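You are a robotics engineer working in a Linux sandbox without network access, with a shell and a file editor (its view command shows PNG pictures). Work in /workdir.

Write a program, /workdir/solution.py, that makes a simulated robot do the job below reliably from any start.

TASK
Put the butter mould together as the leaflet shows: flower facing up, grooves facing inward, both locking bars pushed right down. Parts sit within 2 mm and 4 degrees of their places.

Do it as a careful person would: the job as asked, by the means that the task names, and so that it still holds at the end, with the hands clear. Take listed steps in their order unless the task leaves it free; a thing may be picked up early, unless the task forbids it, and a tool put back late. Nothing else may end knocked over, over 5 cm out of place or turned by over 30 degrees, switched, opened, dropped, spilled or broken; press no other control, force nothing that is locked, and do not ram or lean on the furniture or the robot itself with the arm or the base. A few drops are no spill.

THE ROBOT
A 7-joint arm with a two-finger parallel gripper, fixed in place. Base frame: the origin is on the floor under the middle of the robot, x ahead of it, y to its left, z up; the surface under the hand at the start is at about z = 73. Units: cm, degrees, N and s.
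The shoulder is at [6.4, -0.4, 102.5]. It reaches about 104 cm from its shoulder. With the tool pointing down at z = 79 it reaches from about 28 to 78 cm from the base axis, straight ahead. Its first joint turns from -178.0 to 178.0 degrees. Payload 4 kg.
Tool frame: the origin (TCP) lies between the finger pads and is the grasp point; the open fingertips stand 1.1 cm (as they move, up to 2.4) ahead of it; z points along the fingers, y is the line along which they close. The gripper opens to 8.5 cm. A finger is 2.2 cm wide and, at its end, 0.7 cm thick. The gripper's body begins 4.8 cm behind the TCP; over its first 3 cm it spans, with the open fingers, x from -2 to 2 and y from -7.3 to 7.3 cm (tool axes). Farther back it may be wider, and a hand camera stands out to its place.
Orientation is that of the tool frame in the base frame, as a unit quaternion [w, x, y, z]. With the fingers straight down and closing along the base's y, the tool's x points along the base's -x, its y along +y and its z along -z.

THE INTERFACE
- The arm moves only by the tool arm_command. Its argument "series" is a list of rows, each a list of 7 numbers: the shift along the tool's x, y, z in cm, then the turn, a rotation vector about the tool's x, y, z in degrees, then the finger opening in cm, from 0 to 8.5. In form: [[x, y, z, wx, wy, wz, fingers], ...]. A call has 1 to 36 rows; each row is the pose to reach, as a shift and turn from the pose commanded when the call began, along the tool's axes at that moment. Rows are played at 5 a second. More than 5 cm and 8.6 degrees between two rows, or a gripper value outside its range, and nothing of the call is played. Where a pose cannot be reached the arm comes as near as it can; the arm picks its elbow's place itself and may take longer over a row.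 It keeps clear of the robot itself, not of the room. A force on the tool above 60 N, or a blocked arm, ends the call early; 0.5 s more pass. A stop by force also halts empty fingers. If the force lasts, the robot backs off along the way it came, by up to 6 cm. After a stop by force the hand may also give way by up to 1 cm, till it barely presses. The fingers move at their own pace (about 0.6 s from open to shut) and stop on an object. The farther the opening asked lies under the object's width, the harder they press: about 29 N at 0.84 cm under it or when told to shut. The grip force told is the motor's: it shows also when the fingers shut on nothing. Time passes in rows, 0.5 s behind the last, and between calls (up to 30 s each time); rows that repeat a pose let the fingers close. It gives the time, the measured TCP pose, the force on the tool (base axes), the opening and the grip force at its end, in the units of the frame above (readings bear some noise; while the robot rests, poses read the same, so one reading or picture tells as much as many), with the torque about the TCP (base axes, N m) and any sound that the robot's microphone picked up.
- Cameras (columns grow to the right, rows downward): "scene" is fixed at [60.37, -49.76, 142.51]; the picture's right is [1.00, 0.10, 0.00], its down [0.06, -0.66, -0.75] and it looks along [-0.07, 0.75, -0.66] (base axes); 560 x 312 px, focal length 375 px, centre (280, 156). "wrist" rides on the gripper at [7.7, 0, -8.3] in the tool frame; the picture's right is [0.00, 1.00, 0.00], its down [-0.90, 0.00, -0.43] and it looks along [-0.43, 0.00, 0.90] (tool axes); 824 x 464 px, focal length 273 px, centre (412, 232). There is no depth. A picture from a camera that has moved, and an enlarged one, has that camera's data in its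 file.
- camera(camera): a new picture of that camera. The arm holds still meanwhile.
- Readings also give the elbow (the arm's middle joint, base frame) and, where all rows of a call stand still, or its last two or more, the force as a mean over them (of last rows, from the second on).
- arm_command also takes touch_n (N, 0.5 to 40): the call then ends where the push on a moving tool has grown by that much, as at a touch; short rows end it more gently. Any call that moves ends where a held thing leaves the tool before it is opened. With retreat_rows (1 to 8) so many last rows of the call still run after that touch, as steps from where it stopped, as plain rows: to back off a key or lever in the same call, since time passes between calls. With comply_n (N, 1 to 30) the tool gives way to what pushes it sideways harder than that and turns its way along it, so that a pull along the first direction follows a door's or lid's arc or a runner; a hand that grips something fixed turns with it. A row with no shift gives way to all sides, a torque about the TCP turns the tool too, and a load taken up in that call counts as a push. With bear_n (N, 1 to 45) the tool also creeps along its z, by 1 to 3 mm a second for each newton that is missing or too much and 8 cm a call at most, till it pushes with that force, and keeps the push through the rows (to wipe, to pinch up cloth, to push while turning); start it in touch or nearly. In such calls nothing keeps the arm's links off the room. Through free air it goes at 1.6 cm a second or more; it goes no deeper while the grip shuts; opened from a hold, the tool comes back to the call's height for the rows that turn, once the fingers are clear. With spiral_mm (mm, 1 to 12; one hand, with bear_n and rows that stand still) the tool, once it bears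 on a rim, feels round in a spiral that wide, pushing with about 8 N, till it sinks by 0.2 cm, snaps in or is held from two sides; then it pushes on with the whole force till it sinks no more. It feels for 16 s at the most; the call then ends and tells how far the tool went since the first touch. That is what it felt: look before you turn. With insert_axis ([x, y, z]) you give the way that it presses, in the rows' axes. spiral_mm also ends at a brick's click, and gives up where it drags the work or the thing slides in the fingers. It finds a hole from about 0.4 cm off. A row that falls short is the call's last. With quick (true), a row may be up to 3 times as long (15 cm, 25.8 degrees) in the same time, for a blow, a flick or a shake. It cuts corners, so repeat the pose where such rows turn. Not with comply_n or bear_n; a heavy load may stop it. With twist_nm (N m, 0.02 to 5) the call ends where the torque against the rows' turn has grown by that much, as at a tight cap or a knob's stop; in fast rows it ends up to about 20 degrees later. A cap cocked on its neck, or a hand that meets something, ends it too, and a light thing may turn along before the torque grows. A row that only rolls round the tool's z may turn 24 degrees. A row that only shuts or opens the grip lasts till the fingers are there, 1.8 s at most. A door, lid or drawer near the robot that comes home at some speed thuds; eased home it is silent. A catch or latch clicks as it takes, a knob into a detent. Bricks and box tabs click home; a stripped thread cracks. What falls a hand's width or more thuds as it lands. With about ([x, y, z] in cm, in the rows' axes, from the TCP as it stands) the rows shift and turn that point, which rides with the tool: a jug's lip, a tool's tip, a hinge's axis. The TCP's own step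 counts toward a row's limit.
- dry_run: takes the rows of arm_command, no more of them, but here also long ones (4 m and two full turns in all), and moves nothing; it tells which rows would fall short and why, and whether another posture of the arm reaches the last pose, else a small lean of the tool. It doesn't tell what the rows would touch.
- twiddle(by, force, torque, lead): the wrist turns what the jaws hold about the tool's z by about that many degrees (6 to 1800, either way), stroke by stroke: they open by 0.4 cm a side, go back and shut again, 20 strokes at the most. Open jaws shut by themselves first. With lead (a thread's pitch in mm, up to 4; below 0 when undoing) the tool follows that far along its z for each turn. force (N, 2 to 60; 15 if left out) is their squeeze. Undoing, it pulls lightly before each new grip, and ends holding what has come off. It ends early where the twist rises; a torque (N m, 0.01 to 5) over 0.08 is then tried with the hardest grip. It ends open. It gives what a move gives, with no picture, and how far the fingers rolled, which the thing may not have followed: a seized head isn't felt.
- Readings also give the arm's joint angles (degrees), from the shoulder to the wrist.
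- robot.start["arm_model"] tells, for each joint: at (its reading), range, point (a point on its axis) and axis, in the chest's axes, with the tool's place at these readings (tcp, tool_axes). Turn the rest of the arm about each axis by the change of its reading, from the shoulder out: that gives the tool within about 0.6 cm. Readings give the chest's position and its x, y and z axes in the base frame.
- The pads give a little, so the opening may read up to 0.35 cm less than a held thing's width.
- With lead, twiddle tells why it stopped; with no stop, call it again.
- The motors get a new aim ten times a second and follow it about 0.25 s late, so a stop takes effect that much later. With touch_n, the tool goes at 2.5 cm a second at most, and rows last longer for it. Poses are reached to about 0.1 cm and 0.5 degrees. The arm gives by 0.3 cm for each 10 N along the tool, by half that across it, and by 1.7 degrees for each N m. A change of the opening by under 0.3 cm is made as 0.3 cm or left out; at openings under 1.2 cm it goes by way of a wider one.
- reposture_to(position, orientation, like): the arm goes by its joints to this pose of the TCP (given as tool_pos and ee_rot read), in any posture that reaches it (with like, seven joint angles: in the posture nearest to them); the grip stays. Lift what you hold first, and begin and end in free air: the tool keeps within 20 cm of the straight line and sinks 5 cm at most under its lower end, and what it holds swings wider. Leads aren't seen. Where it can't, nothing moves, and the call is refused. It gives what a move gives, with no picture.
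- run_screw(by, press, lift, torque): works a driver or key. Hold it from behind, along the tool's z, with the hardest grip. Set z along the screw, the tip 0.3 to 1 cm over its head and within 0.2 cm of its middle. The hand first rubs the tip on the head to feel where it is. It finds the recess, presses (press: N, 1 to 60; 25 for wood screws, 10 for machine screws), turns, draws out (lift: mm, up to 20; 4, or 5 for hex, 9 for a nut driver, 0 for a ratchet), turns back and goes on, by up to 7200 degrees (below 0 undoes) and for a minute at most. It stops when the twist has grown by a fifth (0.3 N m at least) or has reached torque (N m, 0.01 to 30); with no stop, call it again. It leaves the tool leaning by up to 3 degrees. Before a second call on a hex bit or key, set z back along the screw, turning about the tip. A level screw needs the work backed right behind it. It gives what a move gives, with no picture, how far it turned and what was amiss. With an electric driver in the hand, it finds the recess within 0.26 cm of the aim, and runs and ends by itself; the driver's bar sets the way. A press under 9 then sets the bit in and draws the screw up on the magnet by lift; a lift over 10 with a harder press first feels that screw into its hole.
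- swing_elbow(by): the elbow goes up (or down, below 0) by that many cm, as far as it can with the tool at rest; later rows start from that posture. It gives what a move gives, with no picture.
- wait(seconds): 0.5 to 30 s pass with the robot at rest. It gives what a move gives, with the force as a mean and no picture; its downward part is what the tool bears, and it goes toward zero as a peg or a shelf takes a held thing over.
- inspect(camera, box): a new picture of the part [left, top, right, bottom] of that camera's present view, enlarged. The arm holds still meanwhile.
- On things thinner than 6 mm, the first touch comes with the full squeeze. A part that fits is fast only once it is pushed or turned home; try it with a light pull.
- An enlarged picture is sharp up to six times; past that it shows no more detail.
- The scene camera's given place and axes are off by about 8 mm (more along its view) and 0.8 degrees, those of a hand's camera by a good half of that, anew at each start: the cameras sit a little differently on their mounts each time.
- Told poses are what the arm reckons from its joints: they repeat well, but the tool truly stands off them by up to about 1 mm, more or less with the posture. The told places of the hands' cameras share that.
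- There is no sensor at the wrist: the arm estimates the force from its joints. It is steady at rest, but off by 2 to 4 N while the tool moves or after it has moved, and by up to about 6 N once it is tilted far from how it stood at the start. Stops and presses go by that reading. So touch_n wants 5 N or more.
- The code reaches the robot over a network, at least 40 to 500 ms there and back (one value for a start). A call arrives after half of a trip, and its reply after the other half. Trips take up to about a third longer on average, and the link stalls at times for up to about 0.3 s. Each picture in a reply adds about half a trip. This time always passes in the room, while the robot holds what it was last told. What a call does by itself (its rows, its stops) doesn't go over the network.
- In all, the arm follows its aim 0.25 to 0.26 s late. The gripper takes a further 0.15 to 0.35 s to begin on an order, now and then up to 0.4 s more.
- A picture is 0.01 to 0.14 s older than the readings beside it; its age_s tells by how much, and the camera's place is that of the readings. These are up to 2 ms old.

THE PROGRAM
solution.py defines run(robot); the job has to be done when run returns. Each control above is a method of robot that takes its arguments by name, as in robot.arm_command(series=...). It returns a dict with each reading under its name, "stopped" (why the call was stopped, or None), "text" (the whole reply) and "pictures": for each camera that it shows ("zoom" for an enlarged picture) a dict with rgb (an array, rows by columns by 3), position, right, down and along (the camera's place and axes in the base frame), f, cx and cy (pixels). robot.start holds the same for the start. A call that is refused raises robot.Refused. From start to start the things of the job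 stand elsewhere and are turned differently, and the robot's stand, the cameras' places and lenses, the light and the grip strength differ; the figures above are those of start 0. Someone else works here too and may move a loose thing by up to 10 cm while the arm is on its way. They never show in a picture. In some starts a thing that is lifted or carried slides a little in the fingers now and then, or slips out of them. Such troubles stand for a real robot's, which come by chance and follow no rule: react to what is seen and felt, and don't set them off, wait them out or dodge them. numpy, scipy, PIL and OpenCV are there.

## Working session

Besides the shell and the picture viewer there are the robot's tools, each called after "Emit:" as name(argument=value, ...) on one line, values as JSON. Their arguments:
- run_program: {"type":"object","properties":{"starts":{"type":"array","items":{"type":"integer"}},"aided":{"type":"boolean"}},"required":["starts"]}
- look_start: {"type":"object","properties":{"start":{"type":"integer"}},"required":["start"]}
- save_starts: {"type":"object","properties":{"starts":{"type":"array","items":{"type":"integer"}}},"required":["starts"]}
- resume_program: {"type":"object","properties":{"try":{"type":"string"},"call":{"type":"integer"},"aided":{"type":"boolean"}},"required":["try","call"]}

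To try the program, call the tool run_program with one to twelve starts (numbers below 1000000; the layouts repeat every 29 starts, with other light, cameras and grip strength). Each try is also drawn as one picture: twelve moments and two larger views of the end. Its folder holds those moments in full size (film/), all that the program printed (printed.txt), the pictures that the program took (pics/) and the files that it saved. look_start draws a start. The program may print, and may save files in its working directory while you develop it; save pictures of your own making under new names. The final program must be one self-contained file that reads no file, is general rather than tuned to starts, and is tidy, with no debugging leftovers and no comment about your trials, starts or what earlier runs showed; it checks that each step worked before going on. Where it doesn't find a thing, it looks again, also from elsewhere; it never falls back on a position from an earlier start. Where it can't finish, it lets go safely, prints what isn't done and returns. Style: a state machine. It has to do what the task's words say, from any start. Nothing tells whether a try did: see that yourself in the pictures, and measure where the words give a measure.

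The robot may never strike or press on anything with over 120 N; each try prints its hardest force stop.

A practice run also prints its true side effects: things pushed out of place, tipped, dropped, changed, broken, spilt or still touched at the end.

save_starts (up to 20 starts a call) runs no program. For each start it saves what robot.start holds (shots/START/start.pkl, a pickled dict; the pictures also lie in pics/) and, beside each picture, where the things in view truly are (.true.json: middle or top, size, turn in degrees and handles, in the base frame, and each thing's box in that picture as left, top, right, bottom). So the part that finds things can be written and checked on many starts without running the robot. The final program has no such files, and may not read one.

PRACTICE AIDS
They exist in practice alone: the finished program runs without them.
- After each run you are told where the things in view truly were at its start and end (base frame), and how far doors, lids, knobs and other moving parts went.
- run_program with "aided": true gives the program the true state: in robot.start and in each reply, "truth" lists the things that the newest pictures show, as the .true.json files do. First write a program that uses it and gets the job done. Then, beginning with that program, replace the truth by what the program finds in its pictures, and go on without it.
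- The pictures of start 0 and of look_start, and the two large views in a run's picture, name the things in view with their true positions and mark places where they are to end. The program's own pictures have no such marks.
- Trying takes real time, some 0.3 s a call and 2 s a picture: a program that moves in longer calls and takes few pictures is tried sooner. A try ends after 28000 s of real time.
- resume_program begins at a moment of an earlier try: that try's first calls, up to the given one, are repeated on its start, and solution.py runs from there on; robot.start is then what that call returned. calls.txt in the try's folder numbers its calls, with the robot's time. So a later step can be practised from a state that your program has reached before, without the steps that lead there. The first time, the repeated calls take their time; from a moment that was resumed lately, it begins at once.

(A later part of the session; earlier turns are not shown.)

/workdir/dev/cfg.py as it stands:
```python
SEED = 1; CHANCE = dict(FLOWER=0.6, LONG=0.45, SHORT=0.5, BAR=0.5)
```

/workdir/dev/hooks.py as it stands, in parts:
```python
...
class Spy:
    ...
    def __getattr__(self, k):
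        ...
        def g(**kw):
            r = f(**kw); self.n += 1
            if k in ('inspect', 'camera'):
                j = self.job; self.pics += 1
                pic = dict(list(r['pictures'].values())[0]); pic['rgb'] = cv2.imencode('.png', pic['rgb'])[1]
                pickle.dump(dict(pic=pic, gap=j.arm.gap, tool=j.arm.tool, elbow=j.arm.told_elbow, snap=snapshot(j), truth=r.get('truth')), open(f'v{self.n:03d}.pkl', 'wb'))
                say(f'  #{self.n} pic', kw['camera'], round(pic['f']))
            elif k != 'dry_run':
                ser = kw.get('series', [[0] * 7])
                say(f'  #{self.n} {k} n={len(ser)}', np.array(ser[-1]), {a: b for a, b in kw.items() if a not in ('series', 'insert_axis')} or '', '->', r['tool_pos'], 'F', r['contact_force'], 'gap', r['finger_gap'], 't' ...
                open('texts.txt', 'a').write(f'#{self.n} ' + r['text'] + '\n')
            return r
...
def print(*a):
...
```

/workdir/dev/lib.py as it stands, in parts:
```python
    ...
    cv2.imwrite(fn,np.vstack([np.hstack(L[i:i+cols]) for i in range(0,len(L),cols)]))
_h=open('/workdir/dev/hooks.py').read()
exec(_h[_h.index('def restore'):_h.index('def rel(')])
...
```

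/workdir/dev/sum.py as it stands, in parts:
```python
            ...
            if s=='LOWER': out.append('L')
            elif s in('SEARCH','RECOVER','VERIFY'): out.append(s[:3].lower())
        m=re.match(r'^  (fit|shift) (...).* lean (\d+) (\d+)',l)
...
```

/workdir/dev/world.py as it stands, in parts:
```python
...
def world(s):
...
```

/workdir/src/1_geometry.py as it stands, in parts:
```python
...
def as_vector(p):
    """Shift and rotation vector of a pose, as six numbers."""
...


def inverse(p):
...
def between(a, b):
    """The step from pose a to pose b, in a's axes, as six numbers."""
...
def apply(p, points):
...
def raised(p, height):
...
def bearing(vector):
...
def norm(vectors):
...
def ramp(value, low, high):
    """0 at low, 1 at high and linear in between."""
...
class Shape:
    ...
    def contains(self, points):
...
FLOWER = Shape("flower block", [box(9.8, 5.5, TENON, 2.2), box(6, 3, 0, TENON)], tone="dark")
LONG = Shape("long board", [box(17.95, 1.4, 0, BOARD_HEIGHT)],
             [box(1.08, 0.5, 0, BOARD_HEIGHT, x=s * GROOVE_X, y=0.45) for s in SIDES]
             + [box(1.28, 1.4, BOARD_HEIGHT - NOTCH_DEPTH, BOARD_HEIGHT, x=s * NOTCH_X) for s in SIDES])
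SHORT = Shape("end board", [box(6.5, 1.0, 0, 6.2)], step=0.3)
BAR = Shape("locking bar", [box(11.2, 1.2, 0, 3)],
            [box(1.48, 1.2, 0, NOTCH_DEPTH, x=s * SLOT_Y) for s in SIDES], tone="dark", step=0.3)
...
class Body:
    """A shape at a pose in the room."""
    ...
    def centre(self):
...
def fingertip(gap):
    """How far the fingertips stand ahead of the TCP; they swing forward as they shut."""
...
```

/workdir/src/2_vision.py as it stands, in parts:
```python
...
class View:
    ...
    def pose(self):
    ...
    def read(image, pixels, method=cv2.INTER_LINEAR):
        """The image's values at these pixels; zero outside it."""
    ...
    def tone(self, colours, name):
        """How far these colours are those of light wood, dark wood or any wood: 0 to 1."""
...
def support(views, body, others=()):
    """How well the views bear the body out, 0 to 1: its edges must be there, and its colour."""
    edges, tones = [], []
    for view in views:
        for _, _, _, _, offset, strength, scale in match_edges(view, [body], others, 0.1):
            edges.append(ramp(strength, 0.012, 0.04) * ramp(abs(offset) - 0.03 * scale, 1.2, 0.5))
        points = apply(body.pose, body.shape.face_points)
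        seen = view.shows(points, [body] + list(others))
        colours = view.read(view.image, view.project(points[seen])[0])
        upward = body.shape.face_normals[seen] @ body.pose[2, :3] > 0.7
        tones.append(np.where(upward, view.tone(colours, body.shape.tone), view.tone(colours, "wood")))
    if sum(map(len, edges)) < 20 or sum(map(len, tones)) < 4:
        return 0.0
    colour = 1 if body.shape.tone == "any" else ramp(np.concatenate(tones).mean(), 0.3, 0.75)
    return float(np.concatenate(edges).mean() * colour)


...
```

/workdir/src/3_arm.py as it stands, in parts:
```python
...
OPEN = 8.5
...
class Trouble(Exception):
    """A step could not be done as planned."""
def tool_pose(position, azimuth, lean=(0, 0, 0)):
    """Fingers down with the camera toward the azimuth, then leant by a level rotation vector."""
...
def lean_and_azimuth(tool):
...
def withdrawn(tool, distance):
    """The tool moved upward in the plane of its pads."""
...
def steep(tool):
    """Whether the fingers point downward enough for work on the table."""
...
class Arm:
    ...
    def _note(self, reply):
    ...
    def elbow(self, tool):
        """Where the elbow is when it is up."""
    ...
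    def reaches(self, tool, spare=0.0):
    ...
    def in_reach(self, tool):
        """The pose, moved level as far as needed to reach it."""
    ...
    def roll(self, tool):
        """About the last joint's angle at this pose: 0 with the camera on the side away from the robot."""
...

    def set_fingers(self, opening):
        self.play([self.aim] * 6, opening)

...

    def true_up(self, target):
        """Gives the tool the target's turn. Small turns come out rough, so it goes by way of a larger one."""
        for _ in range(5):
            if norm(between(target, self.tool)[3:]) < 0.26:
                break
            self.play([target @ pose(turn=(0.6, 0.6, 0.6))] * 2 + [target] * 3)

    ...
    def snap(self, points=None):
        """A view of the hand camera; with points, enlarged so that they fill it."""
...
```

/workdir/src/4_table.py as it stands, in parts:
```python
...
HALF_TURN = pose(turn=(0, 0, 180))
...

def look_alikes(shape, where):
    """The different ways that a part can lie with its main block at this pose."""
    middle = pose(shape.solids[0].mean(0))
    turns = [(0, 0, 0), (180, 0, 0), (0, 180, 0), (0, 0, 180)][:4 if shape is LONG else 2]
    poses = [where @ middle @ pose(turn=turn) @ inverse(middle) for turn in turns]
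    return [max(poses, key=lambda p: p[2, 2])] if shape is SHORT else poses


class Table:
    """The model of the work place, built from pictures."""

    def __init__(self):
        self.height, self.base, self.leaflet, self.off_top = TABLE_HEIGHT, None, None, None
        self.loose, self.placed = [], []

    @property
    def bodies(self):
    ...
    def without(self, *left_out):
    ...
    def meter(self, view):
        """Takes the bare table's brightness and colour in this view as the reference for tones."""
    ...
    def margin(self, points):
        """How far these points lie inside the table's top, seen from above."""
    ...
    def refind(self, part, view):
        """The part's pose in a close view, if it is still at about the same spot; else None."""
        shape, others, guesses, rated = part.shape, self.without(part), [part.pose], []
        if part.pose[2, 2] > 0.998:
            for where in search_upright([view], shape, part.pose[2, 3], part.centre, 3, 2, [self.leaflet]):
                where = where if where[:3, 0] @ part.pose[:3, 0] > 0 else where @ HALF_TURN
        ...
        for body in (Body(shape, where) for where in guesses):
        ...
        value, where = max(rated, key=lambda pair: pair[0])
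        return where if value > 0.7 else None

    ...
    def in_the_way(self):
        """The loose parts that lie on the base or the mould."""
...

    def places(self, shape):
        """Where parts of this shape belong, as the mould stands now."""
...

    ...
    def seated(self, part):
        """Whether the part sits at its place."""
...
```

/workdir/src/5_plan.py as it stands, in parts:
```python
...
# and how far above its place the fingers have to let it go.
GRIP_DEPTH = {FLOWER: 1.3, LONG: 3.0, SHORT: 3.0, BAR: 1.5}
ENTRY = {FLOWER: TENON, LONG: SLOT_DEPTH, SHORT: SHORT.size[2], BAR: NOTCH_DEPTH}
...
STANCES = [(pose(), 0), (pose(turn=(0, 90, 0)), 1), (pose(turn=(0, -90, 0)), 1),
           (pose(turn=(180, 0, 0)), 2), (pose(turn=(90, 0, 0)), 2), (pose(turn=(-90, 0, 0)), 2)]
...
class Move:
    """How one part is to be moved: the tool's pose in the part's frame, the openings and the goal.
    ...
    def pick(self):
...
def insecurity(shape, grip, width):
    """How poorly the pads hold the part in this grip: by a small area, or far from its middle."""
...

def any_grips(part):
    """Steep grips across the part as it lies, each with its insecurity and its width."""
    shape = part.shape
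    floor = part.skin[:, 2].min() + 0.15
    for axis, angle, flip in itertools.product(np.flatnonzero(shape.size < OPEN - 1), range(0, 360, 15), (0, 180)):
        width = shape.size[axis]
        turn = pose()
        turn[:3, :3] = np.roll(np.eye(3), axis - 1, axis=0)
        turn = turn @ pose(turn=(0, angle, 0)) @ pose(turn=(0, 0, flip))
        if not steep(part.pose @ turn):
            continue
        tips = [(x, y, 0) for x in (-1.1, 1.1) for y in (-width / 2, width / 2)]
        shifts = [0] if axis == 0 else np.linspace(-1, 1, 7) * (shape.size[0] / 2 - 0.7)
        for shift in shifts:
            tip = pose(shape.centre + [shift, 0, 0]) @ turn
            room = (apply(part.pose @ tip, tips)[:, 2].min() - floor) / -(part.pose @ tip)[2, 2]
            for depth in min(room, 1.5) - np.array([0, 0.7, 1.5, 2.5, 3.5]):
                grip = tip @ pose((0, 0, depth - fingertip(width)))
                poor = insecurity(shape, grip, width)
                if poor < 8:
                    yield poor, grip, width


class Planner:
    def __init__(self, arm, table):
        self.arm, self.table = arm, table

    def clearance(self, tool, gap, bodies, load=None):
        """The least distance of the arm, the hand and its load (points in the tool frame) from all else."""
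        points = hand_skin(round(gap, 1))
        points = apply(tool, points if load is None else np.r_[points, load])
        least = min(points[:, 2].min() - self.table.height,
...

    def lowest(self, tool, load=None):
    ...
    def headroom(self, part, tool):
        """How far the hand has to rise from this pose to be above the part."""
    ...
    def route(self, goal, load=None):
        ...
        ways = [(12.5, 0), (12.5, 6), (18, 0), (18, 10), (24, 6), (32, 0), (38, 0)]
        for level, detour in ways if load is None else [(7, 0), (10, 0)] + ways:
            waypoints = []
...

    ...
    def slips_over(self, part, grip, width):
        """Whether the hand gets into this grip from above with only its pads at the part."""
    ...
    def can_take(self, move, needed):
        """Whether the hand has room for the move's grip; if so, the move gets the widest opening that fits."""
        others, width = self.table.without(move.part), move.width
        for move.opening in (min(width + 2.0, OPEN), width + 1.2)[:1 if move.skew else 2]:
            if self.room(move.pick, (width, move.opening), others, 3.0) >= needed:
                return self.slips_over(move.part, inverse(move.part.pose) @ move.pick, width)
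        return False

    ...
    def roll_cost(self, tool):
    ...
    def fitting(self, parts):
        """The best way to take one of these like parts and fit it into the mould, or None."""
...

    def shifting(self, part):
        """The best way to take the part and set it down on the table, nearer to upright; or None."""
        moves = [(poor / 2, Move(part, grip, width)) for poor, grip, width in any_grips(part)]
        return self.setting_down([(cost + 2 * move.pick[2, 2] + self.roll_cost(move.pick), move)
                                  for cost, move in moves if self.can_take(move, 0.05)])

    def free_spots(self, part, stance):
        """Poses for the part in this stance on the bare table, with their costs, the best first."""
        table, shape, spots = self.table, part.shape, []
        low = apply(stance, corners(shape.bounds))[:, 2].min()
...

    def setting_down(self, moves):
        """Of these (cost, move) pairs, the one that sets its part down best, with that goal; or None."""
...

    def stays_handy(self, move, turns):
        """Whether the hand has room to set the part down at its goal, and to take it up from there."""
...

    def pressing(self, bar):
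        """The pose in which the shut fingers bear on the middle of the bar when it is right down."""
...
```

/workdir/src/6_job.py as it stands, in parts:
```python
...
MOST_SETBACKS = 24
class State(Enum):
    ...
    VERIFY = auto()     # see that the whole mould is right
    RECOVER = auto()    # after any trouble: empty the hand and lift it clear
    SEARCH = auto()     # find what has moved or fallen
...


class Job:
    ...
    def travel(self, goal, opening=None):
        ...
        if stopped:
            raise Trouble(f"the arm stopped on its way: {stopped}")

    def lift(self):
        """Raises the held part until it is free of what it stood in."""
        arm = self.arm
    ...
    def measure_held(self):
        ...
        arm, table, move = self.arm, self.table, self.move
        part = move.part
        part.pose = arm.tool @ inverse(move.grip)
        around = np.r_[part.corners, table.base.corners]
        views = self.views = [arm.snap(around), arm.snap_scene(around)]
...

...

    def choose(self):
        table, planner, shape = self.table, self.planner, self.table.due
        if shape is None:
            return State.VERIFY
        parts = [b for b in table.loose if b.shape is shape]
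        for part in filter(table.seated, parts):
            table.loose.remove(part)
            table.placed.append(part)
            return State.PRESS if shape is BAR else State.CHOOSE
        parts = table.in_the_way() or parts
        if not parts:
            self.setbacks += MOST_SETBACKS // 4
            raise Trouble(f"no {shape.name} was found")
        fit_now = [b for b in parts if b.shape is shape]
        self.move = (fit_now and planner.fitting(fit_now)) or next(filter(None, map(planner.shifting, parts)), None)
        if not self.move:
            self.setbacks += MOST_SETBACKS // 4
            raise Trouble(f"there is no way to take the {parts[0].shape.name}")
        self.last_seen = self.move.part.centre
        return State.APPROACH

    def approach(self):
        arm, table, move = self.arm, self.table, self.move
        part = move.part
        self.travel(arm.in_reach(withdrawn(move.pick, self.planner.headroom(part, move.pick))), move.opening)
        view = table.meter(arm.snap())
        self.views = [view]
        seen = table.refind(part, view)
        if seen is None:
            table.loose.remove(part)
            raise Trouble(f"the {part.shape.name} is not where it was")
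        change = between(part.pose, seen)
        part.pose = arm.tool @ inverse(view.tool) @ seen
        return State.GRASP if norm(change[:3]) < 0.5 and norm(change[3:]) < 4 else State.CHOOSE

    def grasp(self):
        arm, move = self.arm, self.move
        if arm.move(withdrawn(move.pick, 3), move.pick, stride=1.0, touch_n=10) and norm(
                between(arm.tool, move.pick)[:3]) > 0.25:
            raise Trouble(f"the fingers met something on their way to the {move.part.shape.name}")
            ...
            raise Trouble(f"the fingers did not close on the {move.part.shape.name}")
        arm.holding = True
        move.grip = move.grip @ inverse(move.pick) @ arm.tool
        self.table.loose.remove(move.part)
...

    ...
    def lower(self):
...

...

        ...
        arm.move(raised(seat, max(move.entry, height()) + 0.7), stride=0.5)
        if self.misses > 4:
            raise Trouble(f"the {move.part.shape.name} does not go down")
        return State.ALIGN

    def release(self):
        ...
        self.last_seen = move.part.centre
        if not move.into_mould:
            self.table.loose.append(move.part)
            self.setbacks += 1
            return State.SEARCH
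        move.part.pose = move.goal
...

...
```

```bash
cd /workdir && cp -r src dev/src_v2 && python - <<'E'
p='src/2_vision.py'; s=open(p).read()
s=s.replace('''        tones.append(np.where(upward, view.tone(colours, body.shape.tone), view.tone(colours, "wood")))
''','''        flanks = view.tone(colours, "wood")
        if body.shape.tone == "dark" and view.table_level is not None:
            flanks = np.maximum(flanks, ramp(view.table_level - colours[:, 1], 0.45, 0.7))
        tones.append(np.where(upward, view.tone(colours, body.shape.tone), flanks))
''')
open(p,'w').write(s)

p='src/3_arm.py'; s=open(p).read()
s=s.replace('''    def set_fingers(self, opening):''','''    def keep_elbow_up(self):
        """The elbow wanders sideways over many moves; this brings it back to where the plans have it."""
        wanted = self.elbow(self.tool)
        if norm(wanted - self.told_elbow) > 10:
            self._note(self.robot.swing_elbow(by=float(max(wanted[2] - self.told_elbow[2], 0) + 2)))
            self.aim = self.tool

    def set_fingers(self, opening):''')
open(p,'w').write(s)

p='src/4_table.py'; s=open(p).read()
a=s.index('def look_alikes'); b=s.index('class Table')
s=s[:a]+'''def look_alikes(shape, where):
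    """The different ways that a part can lie with its main block at about this pose."""
    middle = pose(shape.solids[0].mean(0))

    def turned(*turns):
        return [where @ middle @ pose(turn=turn) @ inverse(middle) for turn in turns]

    if shape is SHORT:
        return [max(turned((0, turn, 0), (0, turn + 180, 0)), key=lambda p: p[2, 2]) for turn in (0, 90)]
    return turned((0, 0, 0), (180, 0, 0), (0, 180, 0), (0, 0, 180))[:4 if shape is LONG else 2]


'''+s[b:]
s=s.replace('''        return where if value > 0.7 else None''','''        return where if value > (0.7 if upright else 0.55) else None''')
s=s.replace('''        if part.pose[2, 2] > 0.998:
''','''        upright = part.pose[2, 2] > 0.998
        if upright:
''')
s=s.replace('''    def places(self, shape):''','''    def next_parts(self):
        """The loose parts to choose from: first those on the mould, then fallen ones, and none from under another."""
        due = [b for b in self.loose if b.shape is self.due]
        parts = self.in_the_way() or [b for b in due if b.pose[2, 2] < 0.9] or due
        return [b for b in parts if not any(o.centre[2] > b.centre[2] and b.distance(o.skin).min() < 0.3 for o in parts)]

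    def places(self, shape):''')
open(p,'w').write(s)

p='src/5_plan.py'; s=open(p).read()
s=s.replace('GRIP_DEPTH = {FLOWER: 1.3,','GRIP_DEPTH = {FLOWER: 1.45,')
a=s.index('def any_grips'); b=s.index('    def clearance')
s=s[:a]+'''def any_grips(part):
    """Steep grips across the part as it lies, each with its insecurity and its width."""
    shape = part.shape
    floor = part.skin[:, 2].min() + 0.15
    for axis, angle in itertools.product(np.flatnonzero(shape.size < OPEN - 1), range(0, 360, 15)):
        width = shape.size[axis]
        turn = pose()
        turn[:3, :3] = np.roll(np.eye(3), axis - 1, axis=0)
        turn = turn @ pose(turn=(0, angle, 0))
        if not steep(part.pose @ turn):
            continue
        corner_tips = [(x, y, 0) for x in (-1.1, 1.1) for y in (-width / 2, width / 2)]
        spans = [np.linspace(-1, 1, 7 if size > 4 else 5) * max(size / 2 - 0.3, 0.8) for size in shape.size]
        spans[axis], tried = [0], []
        for offset in itertools.product(*spans):
            tip = pose(shape.centre + offset) @ turn
            room = (apply(part.pose @ tip, corner_tips)[:, 2].min() - floor) / -(part.pose @ tip)[2, 2]
            grip = tip @ pose((0, 0, min(room, 0) - fingertip(width)))
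            if all(norm(grip[:3, 3] - other) > 0.3 for other in tried):
                tried.append(grip[:3, 3])
                poor = insecurity(shape, grip, width)
                if poor < 8:
                    yield from ((poor, grip @ flip, width) for flip in (pose(), HALF_TURN))


class Planner:
    def __init__(self, arm, table):
        self.arm, self.table = arm, table
        self.failed = []  # tool poses in which a part could not be taken

'''+s[b:]
s=s.replace("[(7, 0), (10, 0)] + ways","[(5, 0), (8, 0), (10, 0)] + ways")
s=s.replace('''        others, width = self.table.without(move.part), move.width
''','''        others, width = self.table.without(move.part), move.width
        if any(norm(between(tool, move.pick) / np.repeat([1.5, 20], 3)) < 1 for tool in self.failed):
            return False
''')
a=s.index('    def shifting'); b=s.index('    def free_spots')
s=s[:a]+'''    def shifting(self, part):
        """The best way to take the part and set it down on the table, nearer to upright; or None."""
        moves = [(poor / 2 + abs(skew) / 8, Move(part, grip, width, skew))
                 for poor, grip, width in any_grips(part) for skew in (0, 15, -15)]
        moves = [(cost + 2 * move.pick[2, 2] + self.roll_cost(move.pick), move)
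                 for cost, move in moves if steep(move.pick) and self.arm.reaches(move.pick)]
        return self.setting_down(moves, lambda move: self.can_take(move, 0.05))

'''+s[b:]
a=s.index('    def setting_down'); b=s.index('    def stays_handy')
s=s[:a]+'''    def setting_down(self, moves, possible=lambda move: True):
        """Of these (cost, move) pairs, the possible one that sets its part down best, with that goal; or None."""
        for turns in range(3):
            options = []
            for stance in (stance for stance, needs in STANCES if needs == turns):
                usable = [(cost + 3 * (stance @ move.grip)[2, 2], move) for cost, move in moves
                          if steep(stance @ move.grip)]
                usable = (pair for pair in sorted(usable, key=lambda pair: pair[0])
                          if self.lowest(stance @ pair[1].grip) - 0.1 > apply(stance, pair[1].part.shape.skin)[:, 2].min()
                          and possible(pair[1]))
                usable = list(itertools.islice(usable, 8))
                spots = self.free_spots(usable[0][1].part, stance) if usable else []
                for (cost, move), (spot_cost, goal) in itertools.product(usable, spots):
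                    if self.arm.reaches(goal @ move.grip, 2):
                        options.append((cost + spot_cost + self.roll_cost(goal @ move.grip), move, goal))
            for _, move, goal in sorted(options, key=lambda option: option[0])[:1500]:
                move = replace(move, goal=goal, into_mould=False)
                if self.stays_handy(move, turns):
                    return move
        return None

'''+s[b:]
s=s.replace('''    def pressing(self, bar):''','''    def dragging(self, part):
        """A pose in which the shut fingers bear on top of the part, and the level shift that frees it most."""
        table, others, skin = self.table, self.table.without(part), part.skin

        def freedom(shift):
            return np.array([b.distance(skin + shift).min() for b in others] + [table.margin(skin + shift).min() - 1])

        shifts, least = [], np.minimum(freedom(0) - 0.15, 0.3)
        for angle in np.radians(np.arange(0, 360, 15)):
            for distance in range(1, 15):
                shift = distance * np.array([np.cos(angle), np.sin(angle), 0])
                free = freedom(shift)
                if (free < least).any():
                    break
                shifts.append((distance / 8 - min(free.min(), 4), shift))
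        touches = []
        for along in (0, -0.2, 0.2, -0.35, 0.35):
            plumb = apply(part.pose, part.shape.centre + [along * part.shape.size[0], 0, 0])
            plumb = plumb + np.outer(np.arange(10, -1, -0.1), [0, 0, 1])
            top = plumb[part.shape.contains(apply(inverse(part.pose), plumb)).argmax()]
            for azimuth, (x, y) in itertools.product(range(0, 360, 30), [(0, 0), (20, 0), (-20, 0), (0, 20), (0, -20)]):
                tool = tool_pose(top, azimuth, (x, y, 0)) @ pose((0, 0, -fingertip(0)))
                if self.room(tool, (0,), others, 3) > 0.2 and self.slips_over(part, inverse(part.pose) @ tool, 0):
                    touches.append((8 * abs(along) + abs(x + y) / 20 + self.roll_cost(tool), tool))
        options = [(a + 2 * b, tool, shift) for a, tool in touches for b, shift in shifts]
        for _, tool, shift in sorted(options, key=lambda option: option[0])[:1500]:
            if all(self.room(pose(share * shift) @ tool, (0,), others, 3) > 0.2 for share in (1, 0.75, 0.5, 0.25)):
                return tool, shift
        raise Trouble(f"there is no way to take the {part.shape.name}")

    def pressing(self, bar):''')
open(p,'w').write(s)

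p='src/6_job.py'; s=open(p).read()
s=s.replace('''    RECOVER = auto() ''','''    DRAG = auto()       # pull a hemmed-in part into the open
    RECOVER = auto() ''')
s=s.replace('''            raise Trouble(f"the arm stopped on its way: {stopped}")
''','''            raise Trouble(f"the arm stopped on its way: {stopped}")
        if not self.arm.holding:
            self.arm.keep_elbow_up()
''')
a=s.index('    def choose'); b=s.index('    def approach')
s=s[:a]+'''    def choose(self):
        table, planner, shape = self.table, self.planner, self.table.due
        if shape is None:
            return State.VERIFY
        for part in table.loose:
            if part.shape is shape and table.seated(part):
                table.loose.remove(part)
                table.placed.append(part)
                return State.PRESS if shape is BAR else State.CHOOSE
        parts = table.next_parts()
        if not parts:
            self.setbacks += MOST_SETBACKS // 4
            raise Trouble(f"no {shape.name} was found")
        if len(planner.failed) > 2:
            return State.DRAG
        due = [b for b in parts if b.shape is shape]
        self.move = (due and planner.fitting(due)) or next(filter(None, map(planner.shifting, parts)), None)
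        if not self.move:
            return State.DRAG
        self.last_seen = self.move.part.centre
        return State.APPROACH

    def drag(self):
        arm, part = self.arm, self.table.next_parts()[0]
        self.move, self.last_seen, self.planner.failed = None, part.centre, []
        self.setbacks += 2
        touch, shift = self.planner.dragging(part)
        self.travel(arm.in_reach(raised(touch, self.planner.headroom(part, touch))), 0)
        arm.move(raised(touch, 1.5), stride=0.8, touch_n=8)
        arm.move(raised(touch, -1), stride=0.25, touch_n=6)
        arm.rub(shift)
        arm.move(arm.in_reach(raised(arm.aim, self.planner.headroom(part, arm.aim))), stride=0.8)
        part.pose = pose(shift) @ part.pose
        self.last_seen = part.centre
        return State.SEARCH

'''+s[b:]
s=s.replace('''        part = move.part
        self.travel(arm.in_reach(withdrawn(move.pick''','''        part = move.part
        self.planner.failed.append(move.pick)
        self.travel(arm.in_reach(withdrawn(move.pick''')
s=s.replace('''        view = table.meter(arm.snap())
        self.views = [view]
''','''        self.planner.failed.pop()
        view = table.meter(arm.snap())
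        self.views = [view]
''')
s=s.replace('''        arm, move = self.arm, self.move
        if arm.move(withdrawn(move.pick, 3)''','''        arm, move = self.arm, self.move
        self.planner.failed.append(move.pick)
        if arm.move(withdrawn(move.pick, 3)''')
s=s.replace('''        arm.holding = True
''','''        arm.holding, self.planner.failed = True, []
''')
s=s.replace('''        if self.misses > 4:
''','''        if self.misses > 4:
            self.table.loose = [b for b in self.table.loose if b.shape is not move.part.shape]
''')
open(p,'w').write(s)

p='src/3_arm.py'; s=open(p).read()
s=s.replace('''    def true_up(self, target):''','''    def rub(self, shift):
        """Moves by this shift while bearing down, so that what is under the fingertips comes along."""
        self.move(pose(shift) @ self.aim, stride=0.5, bear_n=8)
        self.aim = self.tool

    def true_up(self, target):''')
open(p,'w').write(s)
E
cat > dev/t_fall.py <<'E'
exec(open('/workdir/dev/world.py').read())
# random fallen parts (flat, on their side, upside down, or leaning on something) near the mould: how many moves to the place?
def settle(j,shape,rng):
    t=j.table
    while True:
        st=STANCES[rng.integers(len(STANCES))][0] if rng.random()<.3 else pose(turn=(rng.choice([90,-90]),0,0)) if shape is not FLOWER else pose(turn=(rng.choice([0,0,180,90]),0,0))
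        lean=pose(turn=(*rng.normal(0,1,2)*(18 if rng.random()<.4 else 0),0))
        R=pose(turn=(0,0,rng.uniform(0,360)))@lean@st
        c=apply(j.side,(rng.uniform(-22,22),rng.uniform(-16,7),0))
        b=Body(shape,pose(c-apply(R,shape.centre))@R); b.pose=raised(b.pose,73-b.skin[:,2].min())
        if t.margin(b.skin).min()<1: continue
        d=min(o.distance(b.skin).min() for o in t.bodies)
        if -0.05<d<(0.2 if norm(as_vector(lean))>0 else 2): return b
for s in map(int,sys.argv[2:]):
    rng=np.random.default_rng(s+int(sys.argv[1]))
    j=world(s);t=j.table
    while t.due:
        shape=t.due; m=j.planner.fitting([b for b in t.loose if b.shape is shape])
        t.loose.remove(m.part); b=settle(j,shape,rng); t.loose.append(b); o=[];t0=time.time(); d0=f'{apply(inverse(j.side),b.centre).round(0)} up{b.pose[2,:3].round(1)}'
        for _ in range(7):
            mv=j.planner.fitting([b]) or j.planner.shifting(b)
            if mv:
                o.append(('fit' if mv.into_mould else 'shift')+f"{norm(lean_and_azimuth(mv.pick)[0]):.0f}/{norm(lean_and_azimuth(mv.goal@mv.grip)[0]):.0f}"+(f' sk{mv.skew}' if mv.skew else '')+f' p{insecurity(shape,mv.grip,mv.width):.1f}'); b.pose=mv.goal
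                if mv.into_mould: break
            else:
                try: tool,sh=j.planner.dragging(b)
                except Trouble: o.append('STUCK');break
                o.append(f'drag{norm(sh):.0f}'); b.pose=pose(sh)@b.pose
        else: o.append('LOOP')
        print(s,shape.name[:3],d0,' > '.join(o),f'{time.time()-t0:.0f}s',flush=True)
        t.loose.remove(b); m.part.pose=b.pose if mv and mv.into_mould else m.goal; t.placed.append(m.part)
E
export OMP_NUM_THREADS=1 OPENBLAS_NUM_THREADS=1; (timeout 550 python dev/t_fall.py 0 0 1 2 3 > dev/o1.txt 2>&1 & timeout 550 python dev/t_fall.py 0 4 5 6 7 > dev/o2.txt 2>&1; wait); cat dev/o1.txt dev/o2.txt
```

```text
0 flo [-12. -15.   5.] up[-1.  0.  0.] fit58/32 p1.2 1s
0 lon [ 19. -10.   5.] up[ 0.4 -0.9 -0.2] shift23/45 p1.0 > fit58/32 p0.8 5s
0 lon [ 15. -14.   9.] up[1. 0. 0.] fit58/32 p0.8 0s
0 end [22. -9.  0.] up[ 0. -1.  0.] shift45/45 p2.1 > fit0/0 p0.5 2s
0 end [15. -6.  0.] up[0. 1. 0.] shift30/60 p2.1 > fit0/0 p0.5 2s
0 loc [-14.   6.   1.] up[ 0.1 -1.  -0. ] shift53/30 p2.1 > fit58/32 p1.4 3s
0 loc [ -5. -12.   1.] up[0. 1. 0.] shift45/45 p1.6 > fit58/32 p1.4 7s
1 flo [ 13. -12.   1.] up[ 0.  0. -1.] shift45/45 p0.7 > fit58/32 p1.2 5s
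1 lon [ 11. -15.   1.] up[0. 1. 0.] shift30/60 p1.2 > fit58/32 p0.8 4s
1 lon [17. -9.  1.] up[0. 1. 0.] shift30/60 p2.0 > fit58/32 p0.8 6s
1 end [-21.   3.   3.] up[1. 0. 0.] shift0/0 p0.4 > fit58/32 p0.7 7s
1 end [-15. -10.   0.] up[ 0. -1.  0.] shift30/60 p2.1 > fit0/0 p0.5 2s
1 loc [-16.   3.   1.] up[0. 1. 0.] shift30/60 p1.8 > fit50/40 p1.4 8s
1 loc [-18.  -7.   2.] up[0. 0. 1.] fit0/0 p0.7 2s
2 flo [  6. -11.   1.] up[0. 0. 1.] fit0/0 p0.6 2s
2 lon [22.  7.  1.] up[ 0. -1.  0.] shift30/60 p2.0 > fit58/32 p0.8 5s
2 lon [19.  7.  1.] up[0. 1. 0.] shift30/60 p1.2 > fit58/32 p0.8 5s
2 end [-14.   3.   3.] up[ 0.  0. -1.] shift0/0 p0.5 > shift0/0 p0.5 > shift0/0 p0.5 > shift0/0 p0.5 > shift0/0 p0.5 > shift0/0 p0.5 > shift0/0 p0.5 > LOOP 67s
2 end [  8. -14.   3.] up[-1.  0.  0.] shift45/45 p0.6 > fit0/0 p0.5 6s
2 loc [16.  0.  1.] up[ 0.  -1.   0.2] shift31/60 sk-15 p2.0 > fit58/32 p1.4 6s
2 loc [ 16. -13.   2.] up[0.2 0.9 0.5] fit45/0 sk-18 p0.8 0s
3 flo [  2. -16.   5.] up[1. 0. 0.] fit58/32 p1.2 1s
3 lon [ -6. -12.   4.] up[0. 0. 1.] fit0/0 p0.5 0s
3 lon [ 17. -13.   9.] up[1. 0. 0.] fit58/32 p0.8 0s
3 end [-11. -10.   3.] up[ 0.  0. -1.] shift30/60 p2.4 > shift45/45 p0.6 > fit0/0 p0.5 19s
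3 end [-19.   0.   3.] up[ 0.  0. -1.] shift60/30 p0.6 > fit58/32 p0.7 5s
3 loc [-19.  -1.   1.] up[ 0. -1.  0.] shift0/0 p4.6 > shift60/30 p1.4 > fit58/32 p1.4 9s
3 loc [-18.   5.   1.] up[ 0. -1.  0.] shift45/45 p1.6 > fit58/32 p1.4 2s
4 flo [19. -1.  1.] up[ 0.  0. -1.] shift60/30 p4.3 > fit58/32 p1.2 4s
4 lon [16. -9.  1.] up[ 0. -1.  0.] shift30/60 p1.2 > fit58/32 p0.8 3s
4 lon [19. -8.  4.] up[ 0.  0. -1.] shift60/30 p1.9 > fit58/32 p0.8 7s
4 end [11. -9.  3.] up[0. 0. 1.] fit0/0 p0.5 0s
4 end [ 17. -15.   0.] up[ 0. -1.  0.] shift30/60 p2.1 > fit0/0 p0.5 2s
4 loc [ -2. -11.   1.] up[0. 1. 0.] shift45/45 p1.6 > fit50/40 p1.4 6s
4 loc [-17. -11.   1.] up[ 0. -1.  0.] drag2 > shift45/45 p1.6 > fit50/40 p1.4 19s
5 flo [13. -9.  3.] up[0.1 1.  0. ] shift40/45 p2.1 > fit58/32 p1.2 5s
5 lon [-12. -10.   6.] up[-0.3  0.1  1. ] fit18/0 p0.5 0s
5 lon [18. -6.  4.] up[ 0.  0. -1.] shift60/30 p1.9 > fit58/32 p0.8 7s
5 end [-22.   5.   0.] up[0. 1. 0.] shift45/45 p2.1 > fit0/0 p0.5 2s
5 end [15. -7.  3.] up[-1.  0.  0.] fit58/32 p0.7 1s
5 loc [  1. -14.   6.] up[-1.  0.  0.] fit58/32 sk12 p1.4 1s
5 loc [-17.  -5.   6.] up[1. 0. 0.] fit50/40 sk18 p1.4 0s
6 flo [ 17. -15.   3.] up[0. 1. 0.] shift45/45 p2.1 > fit58/32 p1.2 5s
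6 lon [ 21. -13.   1.] up[0. 1. 0.] shift30/60 p1.2 > fit58/32 p0.8 4s
6 lon [  3. -12.   9.] up[1. 0. 0.] shift30/60 p2.5 > fit0/0 p0.5 4s
6 end [21. -5.  0.] up[ 0. -1.  0.] shift45/45 p2.2 > fit0/0 p0.5 2s
6 end [-6. -8.  3.] up[1. 0. 0.] shift30/60 sk-15 p1.3 > fit0/0 p0.5 16s
6 loc [11. -8.  6.] up[1. 0. 0.] fit58/32 p1.4 1s
6 loc [19. -3.  2.] up[ 0.  0. -1.] shift60/30 p1.0 > fit58/32 p1.4 4s
7 flo [-13.  -8.   3.] up[ 0. -1.  0.] shift60/30 p1.9 > fit58/32 p1.2 6s
7 lon [-14.   2.   9.] up[-1.  0.  0.] shift0/0 p1.4 > fit58/32 p0.8 5s
7 lon [-12.   6.   9.] up[-1.  0.  0.] shift0/0 p1.4 > fit58/32 p0.8 5s
7 end [20. -6.  0.] up[0. 1. 0.] shift30/60 p2.1 > fit0/0 p0.5 2s
7 end [14. -5.  3.] up[ 0.  0. -1.] shift60/30 p0.5 > fit58/32 p0.7 3s
7 loc [-14.  -9.   1.] up[ 0. -1.  0.] shift45/45 p1.6 > fit50/40 p1.4 7s
7 loc [ 12. -11.   1.] up[0. 1. 0.] shift60/30 p1.4 > fit58/32 p1.4 3s
```

```bash
cd /workdir && cat > dev/t_x.py <<'E'
exec(open('/workdir/dev/world.py').read())
j=world(2);t=j.table;P=j.planner
b=[x for x in t.loose if x.shape is SHORT][0]
R=pose(turn=(180,0,0)); b.pose=pose(apply(j.side,(5,-12,6.2)))@R
for _ in range(3):
    m=P.shifting(b); print(apply(inverse(j.side),b.centre),b.pose[2,:3],'->',apply(inverse(j.side),apply(m.goal,b.shape.centre)),m.goal[2,:3],lean_and_azimuth(m.pick),m.width); b.pose=m.goal
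t.loose.remove(b)
b=[x for x in t.loose if x.shape is BAR][0]
for st,_ in STANCES[3:]:
  for sh in (BAR,LONG,FLOWER):
    b=Body(sh,pose()); t.loose.append(b)
    for c,g in P.free_spots(b,st)[:12:2]:
        b.pose=g; m=P.shifting(b); print(sh.name,apply(inverse(j.side),b.centre).round(),round(bearing(g[:3,0])),b.pose[2,:3],'->',m and m.goal[2,:3])
    t.loose.remove(b)
  break
E
python dev/t_x.py
```

```text
[  5.  -12.    3.1] [ 0.  0. -1.] -> [  6.   -12.     3.25] [-1.  0.  0.] (array([ -0., -60.,  -0.]), np.float64(4.0510990023344596e-15)) 1.0
[  6.   -12.     3.25] [-1.  0.  0.] -> [21.   3.   3.1] [0. 0. 1.] (array([-38.97, -22.5 ,  -0.  ]), np.float64(119.99999999999999)) 1.0
[21.   3.   3.1] [0. 0. 1.] -> [21.   3.   3.1] [0. 0. 1.] (array([-0., -0., -0.]), np.float64(-30.000000000000025)) 1.0
locking bar [27.  6.  2.] -30 [ 0.  0. -1.] -> [-1.  0.  0.]
locking bar [30.  6.  2.] -120 [ 0.  0. -1.] -> [1. 0. 0.]
locking bar [24.  6.  2.] 150 [ 0.  0. -1.] -> [1. 0. 0.]
locking bar [30.  9.  2.] 0 [ 0.  0. -1.] -> [-1.  0.  0.]
locking bar [30.  9.  2.] 180 [ 0.  0. -1.] -> [1. 0. 0.]
locking bar [30.  6.  2.] 90 [ 0.  0. -1.] -> [-1.  0.  0.]
long board [30.  3.  4.] -120 [ 0.  0. -1.] -> [1. 0. 0.]
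long board [30.  6.  4.] -120 [ 0.  0. -1.] -> [1. 0. 0.]
long board [27.  6.  4.] 150 [ 0.  0. -1.] -> [1. 0. 0.]
long board [27.  3.  4.] -60 [ 0.  0. -1.] -> [-1.  0.  0.]
long board [33.  3.  4.] -120 [ 0.  0. -1.] -> [1. 0. 0.]
long board [33.  6.  4.] -120 [ 0.  0. -1.] -> [1. 0. 0.]
flower block [27.  6.  1.] -60 [ 0.  0. -1.] -> [-1.  0.  0.]
flower block [30.  6.  1.] 60 [ 0.  0. -1.] -> [-1.  0.  0.]
flower block [27.  6.  1.] 90 [ 0.  0. -1.] -> [ 0.  0. -1.]
flower block [30.  6.  1.] 30 [ 0.  0. -1.] -> [-1.  0.  0.]
flower block [30.  6.  1.] 180 [ 0.  0. -1.] -> [1. 0. 0.]
flower block [30.  6.  1.] -90 [ 0.  0. -1.] -> [ 0.  0. -1.]
```

```bash
cd /workdir && python - <<'E'
p='src/5_plan.py'; s=open(p).read()
s=s.replace('''                    if self.arm.reaches(goal @ move.grip, 2):
''','''                    changed = turns < 2 or abs(goal[:3, 0] @ move.part.pose[:3, 0]) < 0.8
                    if changed and self.arm.reaches(goal @ move.grip, 2):
''')
open(p,'w').write(s)
p='src/6_job.py'; s=open(p).read()
s=s.replace('''        if not move.into_mould:
            self.table.loose.append(move.part)
''','''        if not move.into_mould:
            move.part.pose = look_alikes(move.part.shape, move.part.pose)[0]
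            self.table.loose.append(move.part)
''')
open(p,'w').write(s)
p='dev/hooks.py'; s=open(p).read()
s=s.replace("r['finger_gap'], 't', r['clock'],","r['finger_gap'], 't', r['clock'], r['joint angles'] if k == 'swing_elbow' else '',")
open(p,'w').write(s)
p='dev/sum.py'; s=open(p).read()
s=s.replace("('SEARCH','RECOVER','VERIFY')","('SEARCH','RECOVER','VERIFY','DRAG')")
open(p,'w').write(s)
E
echo "SEED = 2; CHANCE = dict(FLOWER=0.9, LONG=0.2, SHORT=0.25, BAR=0.7)" > dev/cfg.py; bash dev/build.sh dev/hooks.py dev/x_drop.py dev/cfg.py
```

```text
(no output)
```

Emit:
run_program(starts=[2,14,16,23,3,8], aided=true)

```text
start 2: the program ran to its end; ended at 550 s after 230 calls; force stops 0; side effects: none; picture: runs/019_start2/film.png
truly, at the start (base frame, cm): carved flower block middle [69.7, -4.1, 74.1], turned -39.0 degrees; long grooved board middle [36.9, 42.0, 77.4], turned -153.0 degrees; short end board middle [65.3, 13.2, 76.9], turned -53.0 degrees; dark locking bar middle [44.8, 21.6, 74.5], turned 147.0 degrees; long grooved board middle [39.6, 36.6, 77.4], turned 27.0 degrees; short end board middle [68.9, 8.4, 76.9], turned -53.0 degrees; dark locking bar middle [54.6, 10.4, 74.5], turned -93.0 degrees; slotted side rest middle [38.3, 39.3, 74.2], turned -63.0 degrees; slotted end rest middle [67.1, 10.8, 74.2], turned -53.0 degrees; leaflet middle [67.9, 44.6, 86.3], turned -38.0 degrees
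truly, at the end (base frame, cm): carved flower block middle [57.6, 27.9, 75.7], turned 135.0 degrees; long grooved board middle [60.1, 30.4, 77.8], turned 135.0 degrees; short end board middle [53.8, 31.8, 78.3], turned -45.0 degrees; dark locking bar middle [62.9, 22.7, 80.9], turned 135.0 degrees; long grooved board middle [55.2, 25.4, 77.8], turned -45.0 degrees; short end board middle [61.5, 24.1, 78.3], turned -45.0 degrees; dark locking bar middle [52.4, 33.1, 80.9], turned 135.0 degrees; leaflet middle [67.9, 44.6, 86.3], turned -38.0 degrees; slotted end rest middle [67.0, 10.9, 74.2], turned -54.0 degrees; slotted side rest middle [38.3, 39.3, 74.2], turned -64.0 degrees
A end board is not seen at its place, and later parts shut it in.
Not done: the mould did not pass its last check

start 14: the program ran to its end; ended at 600 s after 213 calls; force stops 0; side effects: none; picture: runs/019_start14/film.png
truly, at the start (base frame, cm): carved flower block middle [46.8, 34.5, 74.1], turned -42.0 degrees; long grooved board middle [31.2, 58.5, 77.4], turned -150.0 degrees; short end board middle [63.1, 24.1, 76.9], turned -47.0 degrees; dark locking bar middle [39.5, 42.2, 74.5], turned -7.0 degrees; long grooved board middle [34.2, 53.3, 77.4], turned 30.0 degrees; short end board middle [67.2, 19.7, 76.9], turned -47.0 degrees; dark locking bar middle [54.0, 27.9, 74.5], turned 118.0 degrees; slotted side rest middle [32.7, 55.9, 74.2], turned -60.0 degrees
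truly, at the end (base frame, cm): carved flower block middle [54.1, 45.7, 75.7], turned -45.0 degrees; long grooved board middle [39.5, 52.5, 75.1], turned -142.0 degrees; short end board middle [63.1, 24.1, 76.9], turned -47.0 degrees; dark locking bar middle [39.6, 42.1, 74.5], turned -8.0 degrees; long grooved board middle [51.7, 43.1, 77.8], turned -45.0 degrees; short end board middle [67.2, 19.7, 76.9], turned -47.0 degrees; dark locking bar middle [54.0, 27.9, 74.5], turned 118.0 degrees; slotted side rest middle [31.6, 56.1, 74.2], turned -60.0 degrees; leaflet middle [70.4, 57.1, 86.3], turned -43.0 degrees; slotted end rest middle [65.1, 21.9, 74.2], turned -47.0 degrees
Not done: long board, end board, end board, locking bar, locking bar

start 16: the program ran to its end; ended at 590 s after 228 calls; force stops 0; side effects: none; picture: runs/019_start16/film.png
truly, at the start (base frame, cm): carved flower block middle [62.9, 16.2, 74.1], turned 103.0 degrees; long grooved board middle [36.3, 49.2, 77.4], turned -155.0 degrees; short end board middle [73.3, 23.4, 76.9], turned -50.0 degrees; dark locking bar middle [45.2, 29.0, 74.5], turned 107.0 degrees; long grooved board middle [38.8, 43.7, 77.4], turned 25.0 degrees; short end board middle [77.2, 18.9, 76.9], turned -50.0 degrees; dark locking bar middle [53.8, 24.0, 74.5], turned 83.0 degrees; slotted side rest middle [37.6, 46.4, 74.2], turned -65.0 degrees
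truly, at the end (base frame, cm): carved flower block middle [57.6, 35.0, 75.7], turned -45.0 degrees; long grooved board middle [60.1, 37.5, 77.8], turned 135.0 degrees; short end board middle [53.8, 38.9, 78.3], turned -45.0 degrees; dark locking bar middle [52.4, 40.2, 80.9], turned 135.0 degrees; long grooved board middle [55.2, 32.5, 77.8], turned -45.0 degrees; short end board middle [61.6, 31.1, 78.3], turned -45.0 degrees; dark locking bar middle [62.9, 29.7, 80.9], turned 135.0 degrees; leaflet middle [70.6, 49.4, 86.3], turned -45.0 degrees; slotted side rest middle [37.6, 46.4, 74.2], turned -65.0 degrees; slotted end rest middle [75.3, 21.1, 74.2], turned -50.0 degrees
The butter mould is put together.

start 23: the program ran to its end; ended at 725 s after 285 calls; force stops 0; side effects: none; picture: runs/019_start23/film.png
truly, at the start (base frame, cm): carved flower block middle [66.3, 2.8, 74.1], turned -18.0 degrees; long grooved board middle [35.9, 48.4, 77.4], turned -154.0 degrees; short end board middle [67.9, 19.1, 76.9], turned -59.0 degrees; dark locking bar middle [41.0, 32.9, 74.5], turned -17.0 degrees; long grooved board middle [38.6, 43.0, 77.4], turned 26.0 degrees; short end board middle [71.1, 14.0, 76.9], turned -59.0 degrees; dark locking bar middle [48.3, 22.5, 74.5], turned -112.0 degrees; gold cone disc middle [76.9, -9.0, 76.0], turned -45.0 degrees; silver cone disc middle [83.1, -15.2, 76.0], turned -45.0 degrees; silver cone disc middle [83.1, -2.9, 76.0], turned -45.0 degrees
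truly, at the end (base frame, cm): carved flower block middle [54.1, 31.5, 75.7], turned -45.0 degrees; long grooved board middle [56.5, 34.0, 77.8], turned 135.0 degrees; short end board middle [50.2, 35.4, 78.3], turned -45.0 degrees; dark locking bar middle [48.8, 36.7, 80.9], turned -45.0 degrees; long grooved board middle [51.6, 29.0, 77.8], turned -45.0 degrees; short end board middle [58.0, 27.6, 78.3], turned -45.0 degrees; dark locking bar middle [59.2, 26.3, 80.9], turned -45.0 degrees; leaflet middle [72.4, 44.5, 86.3], turned -45.0 degrees; slotted side rest middle [37.6, 47.0, 74.2], turned -60.0 degrees; slotted end rest middle [69.4, 16.7, 74.2], turned -60.0 degrees
The butter mould is put together.

start 3: the program ran to its end; ended at 571 s after 243 calls; force stops 0; side effects: none; picture: runs/019_start3/film.png
truly, at the start (base frame, cm): carved flower block middle [62.9, 6.7, 74.1], turned -18.0 degrees; long grooved board middle [28.1, 50.1, 77.4], turned -127.0 degrees; short end board middle [68.3, 18.8, 76.9], turned -51.0 degrees; dark locking bar middle [36.7, 40.0, 74.5], turned 116.0 degrees; long grooved board middle [33.0, 46.6, 77.4], turned 53.0 degrees; short end board middle [72.1, 14.2, 76.9], turned -51.0 degrees; dark locking bar middle [51.0, 19.5, 74.5], turned -116.0 degrees; slotted side rest middle [30.6, 48.4, 74.2], turned -37.0 degrees
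truly, at the end (base frame, cm): carved flower block middle [50.6, 35.0, 75.7], turned 135.0 degrees; long grooved board middle [53.1, 37.5, 77.8], turned 135.0 degrees; short end board middle [54.5, 31.2, 78.3], turned 135.0 degrees; dark locking bar middle [45.3, 40.2, 80.9], turned 135.0 degrees; long grooved board middle [48.1, 32.5, 77.8], turned -45.0 degrees; short end board middle [46.7, 38.9, 78.3], turned -45.0 degrees; dark locking bar middle [55.8, 29.7, 80.9], turned -45.0 degrees; leaflet middle [66.1, 47.1, 86.3], turned -49.0 degrees; slotted side rest middle [30.6, 48.4, 74.2], turned -37.0 degrees; slotted end rest middle [70.4, 16.5, 74.2], turned -52.0 degrees
A end board is not seen at its place, and later parts shut it in.
Not done: the mould did not pass its last check

start 8: the program ran to its end; ended at 476 s after 208 calls; force stops 0; side effects: none; picture: runs/019_start8/film.png
truly, at the start (base frame, cm): carved flower block middle [67.8, 10.0, 74.1], turned 164.0 degrees; long grooved board middle [37.2, 50.9, 77.4], turned -130.0 degrees; short end board middle [76.0, 20.0, 76.9], turned -32.0 degrees; dark locking bar middle [45.4, 32.4, 74.5], turned 179.0 degrees; long grooved board middle [41.8, 47.1, 77.4], turned 50.0 degrees; short end board middle [81.2, 16.9, 76.9], turned -32.0 degrees; dark locking bar middle [60.0, 20.4, 74.5], turned -73.0 degrees; gold cone disc middle [80.5, -5.5, 76.0], turned -45.0 degrees; slotted end rest middle [78.6, 18.5, 74.2], turned -32.0 degrees; silver cone disc middle [86.6, 0.6, 76.0], turned -45.0 degrees; silver cone disc middle [86.6, -11.7, 76.0], turned -45.0 degrees
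truly, at the end (base frame, cm): carved flower block middle [57.6, 35.0, 75.7], turned 135.0 degrees; long grooved board middle [60.1, 37.5, 77.8], turned 135.0 degrees; short end board middle [53.8, 38.9, 78.3], turned -46.0 degrees; dark locking bar middle [52.4, 40.2, 80.9], turned 134.0 degrees; long grooved board middle [55.1, 32.5, 77.8], turned -45.0 degrees; short end board middle [61.5, 31.2, 78.3], turned -45.0 degrees; dark locking bar middle [62.8, 29.8, 80.9], turned -45.0 degrees; leaflet middle [72.1, 48.4, 86.3], turned -41.0 degrees; slotted side rest middle [39.2, 49.2, 74.2], turned -40.0 degrees; slotted end rest middle [78.5, 18.5, 74.2], turned -32.0 degrees
The butter mould is put together.
```

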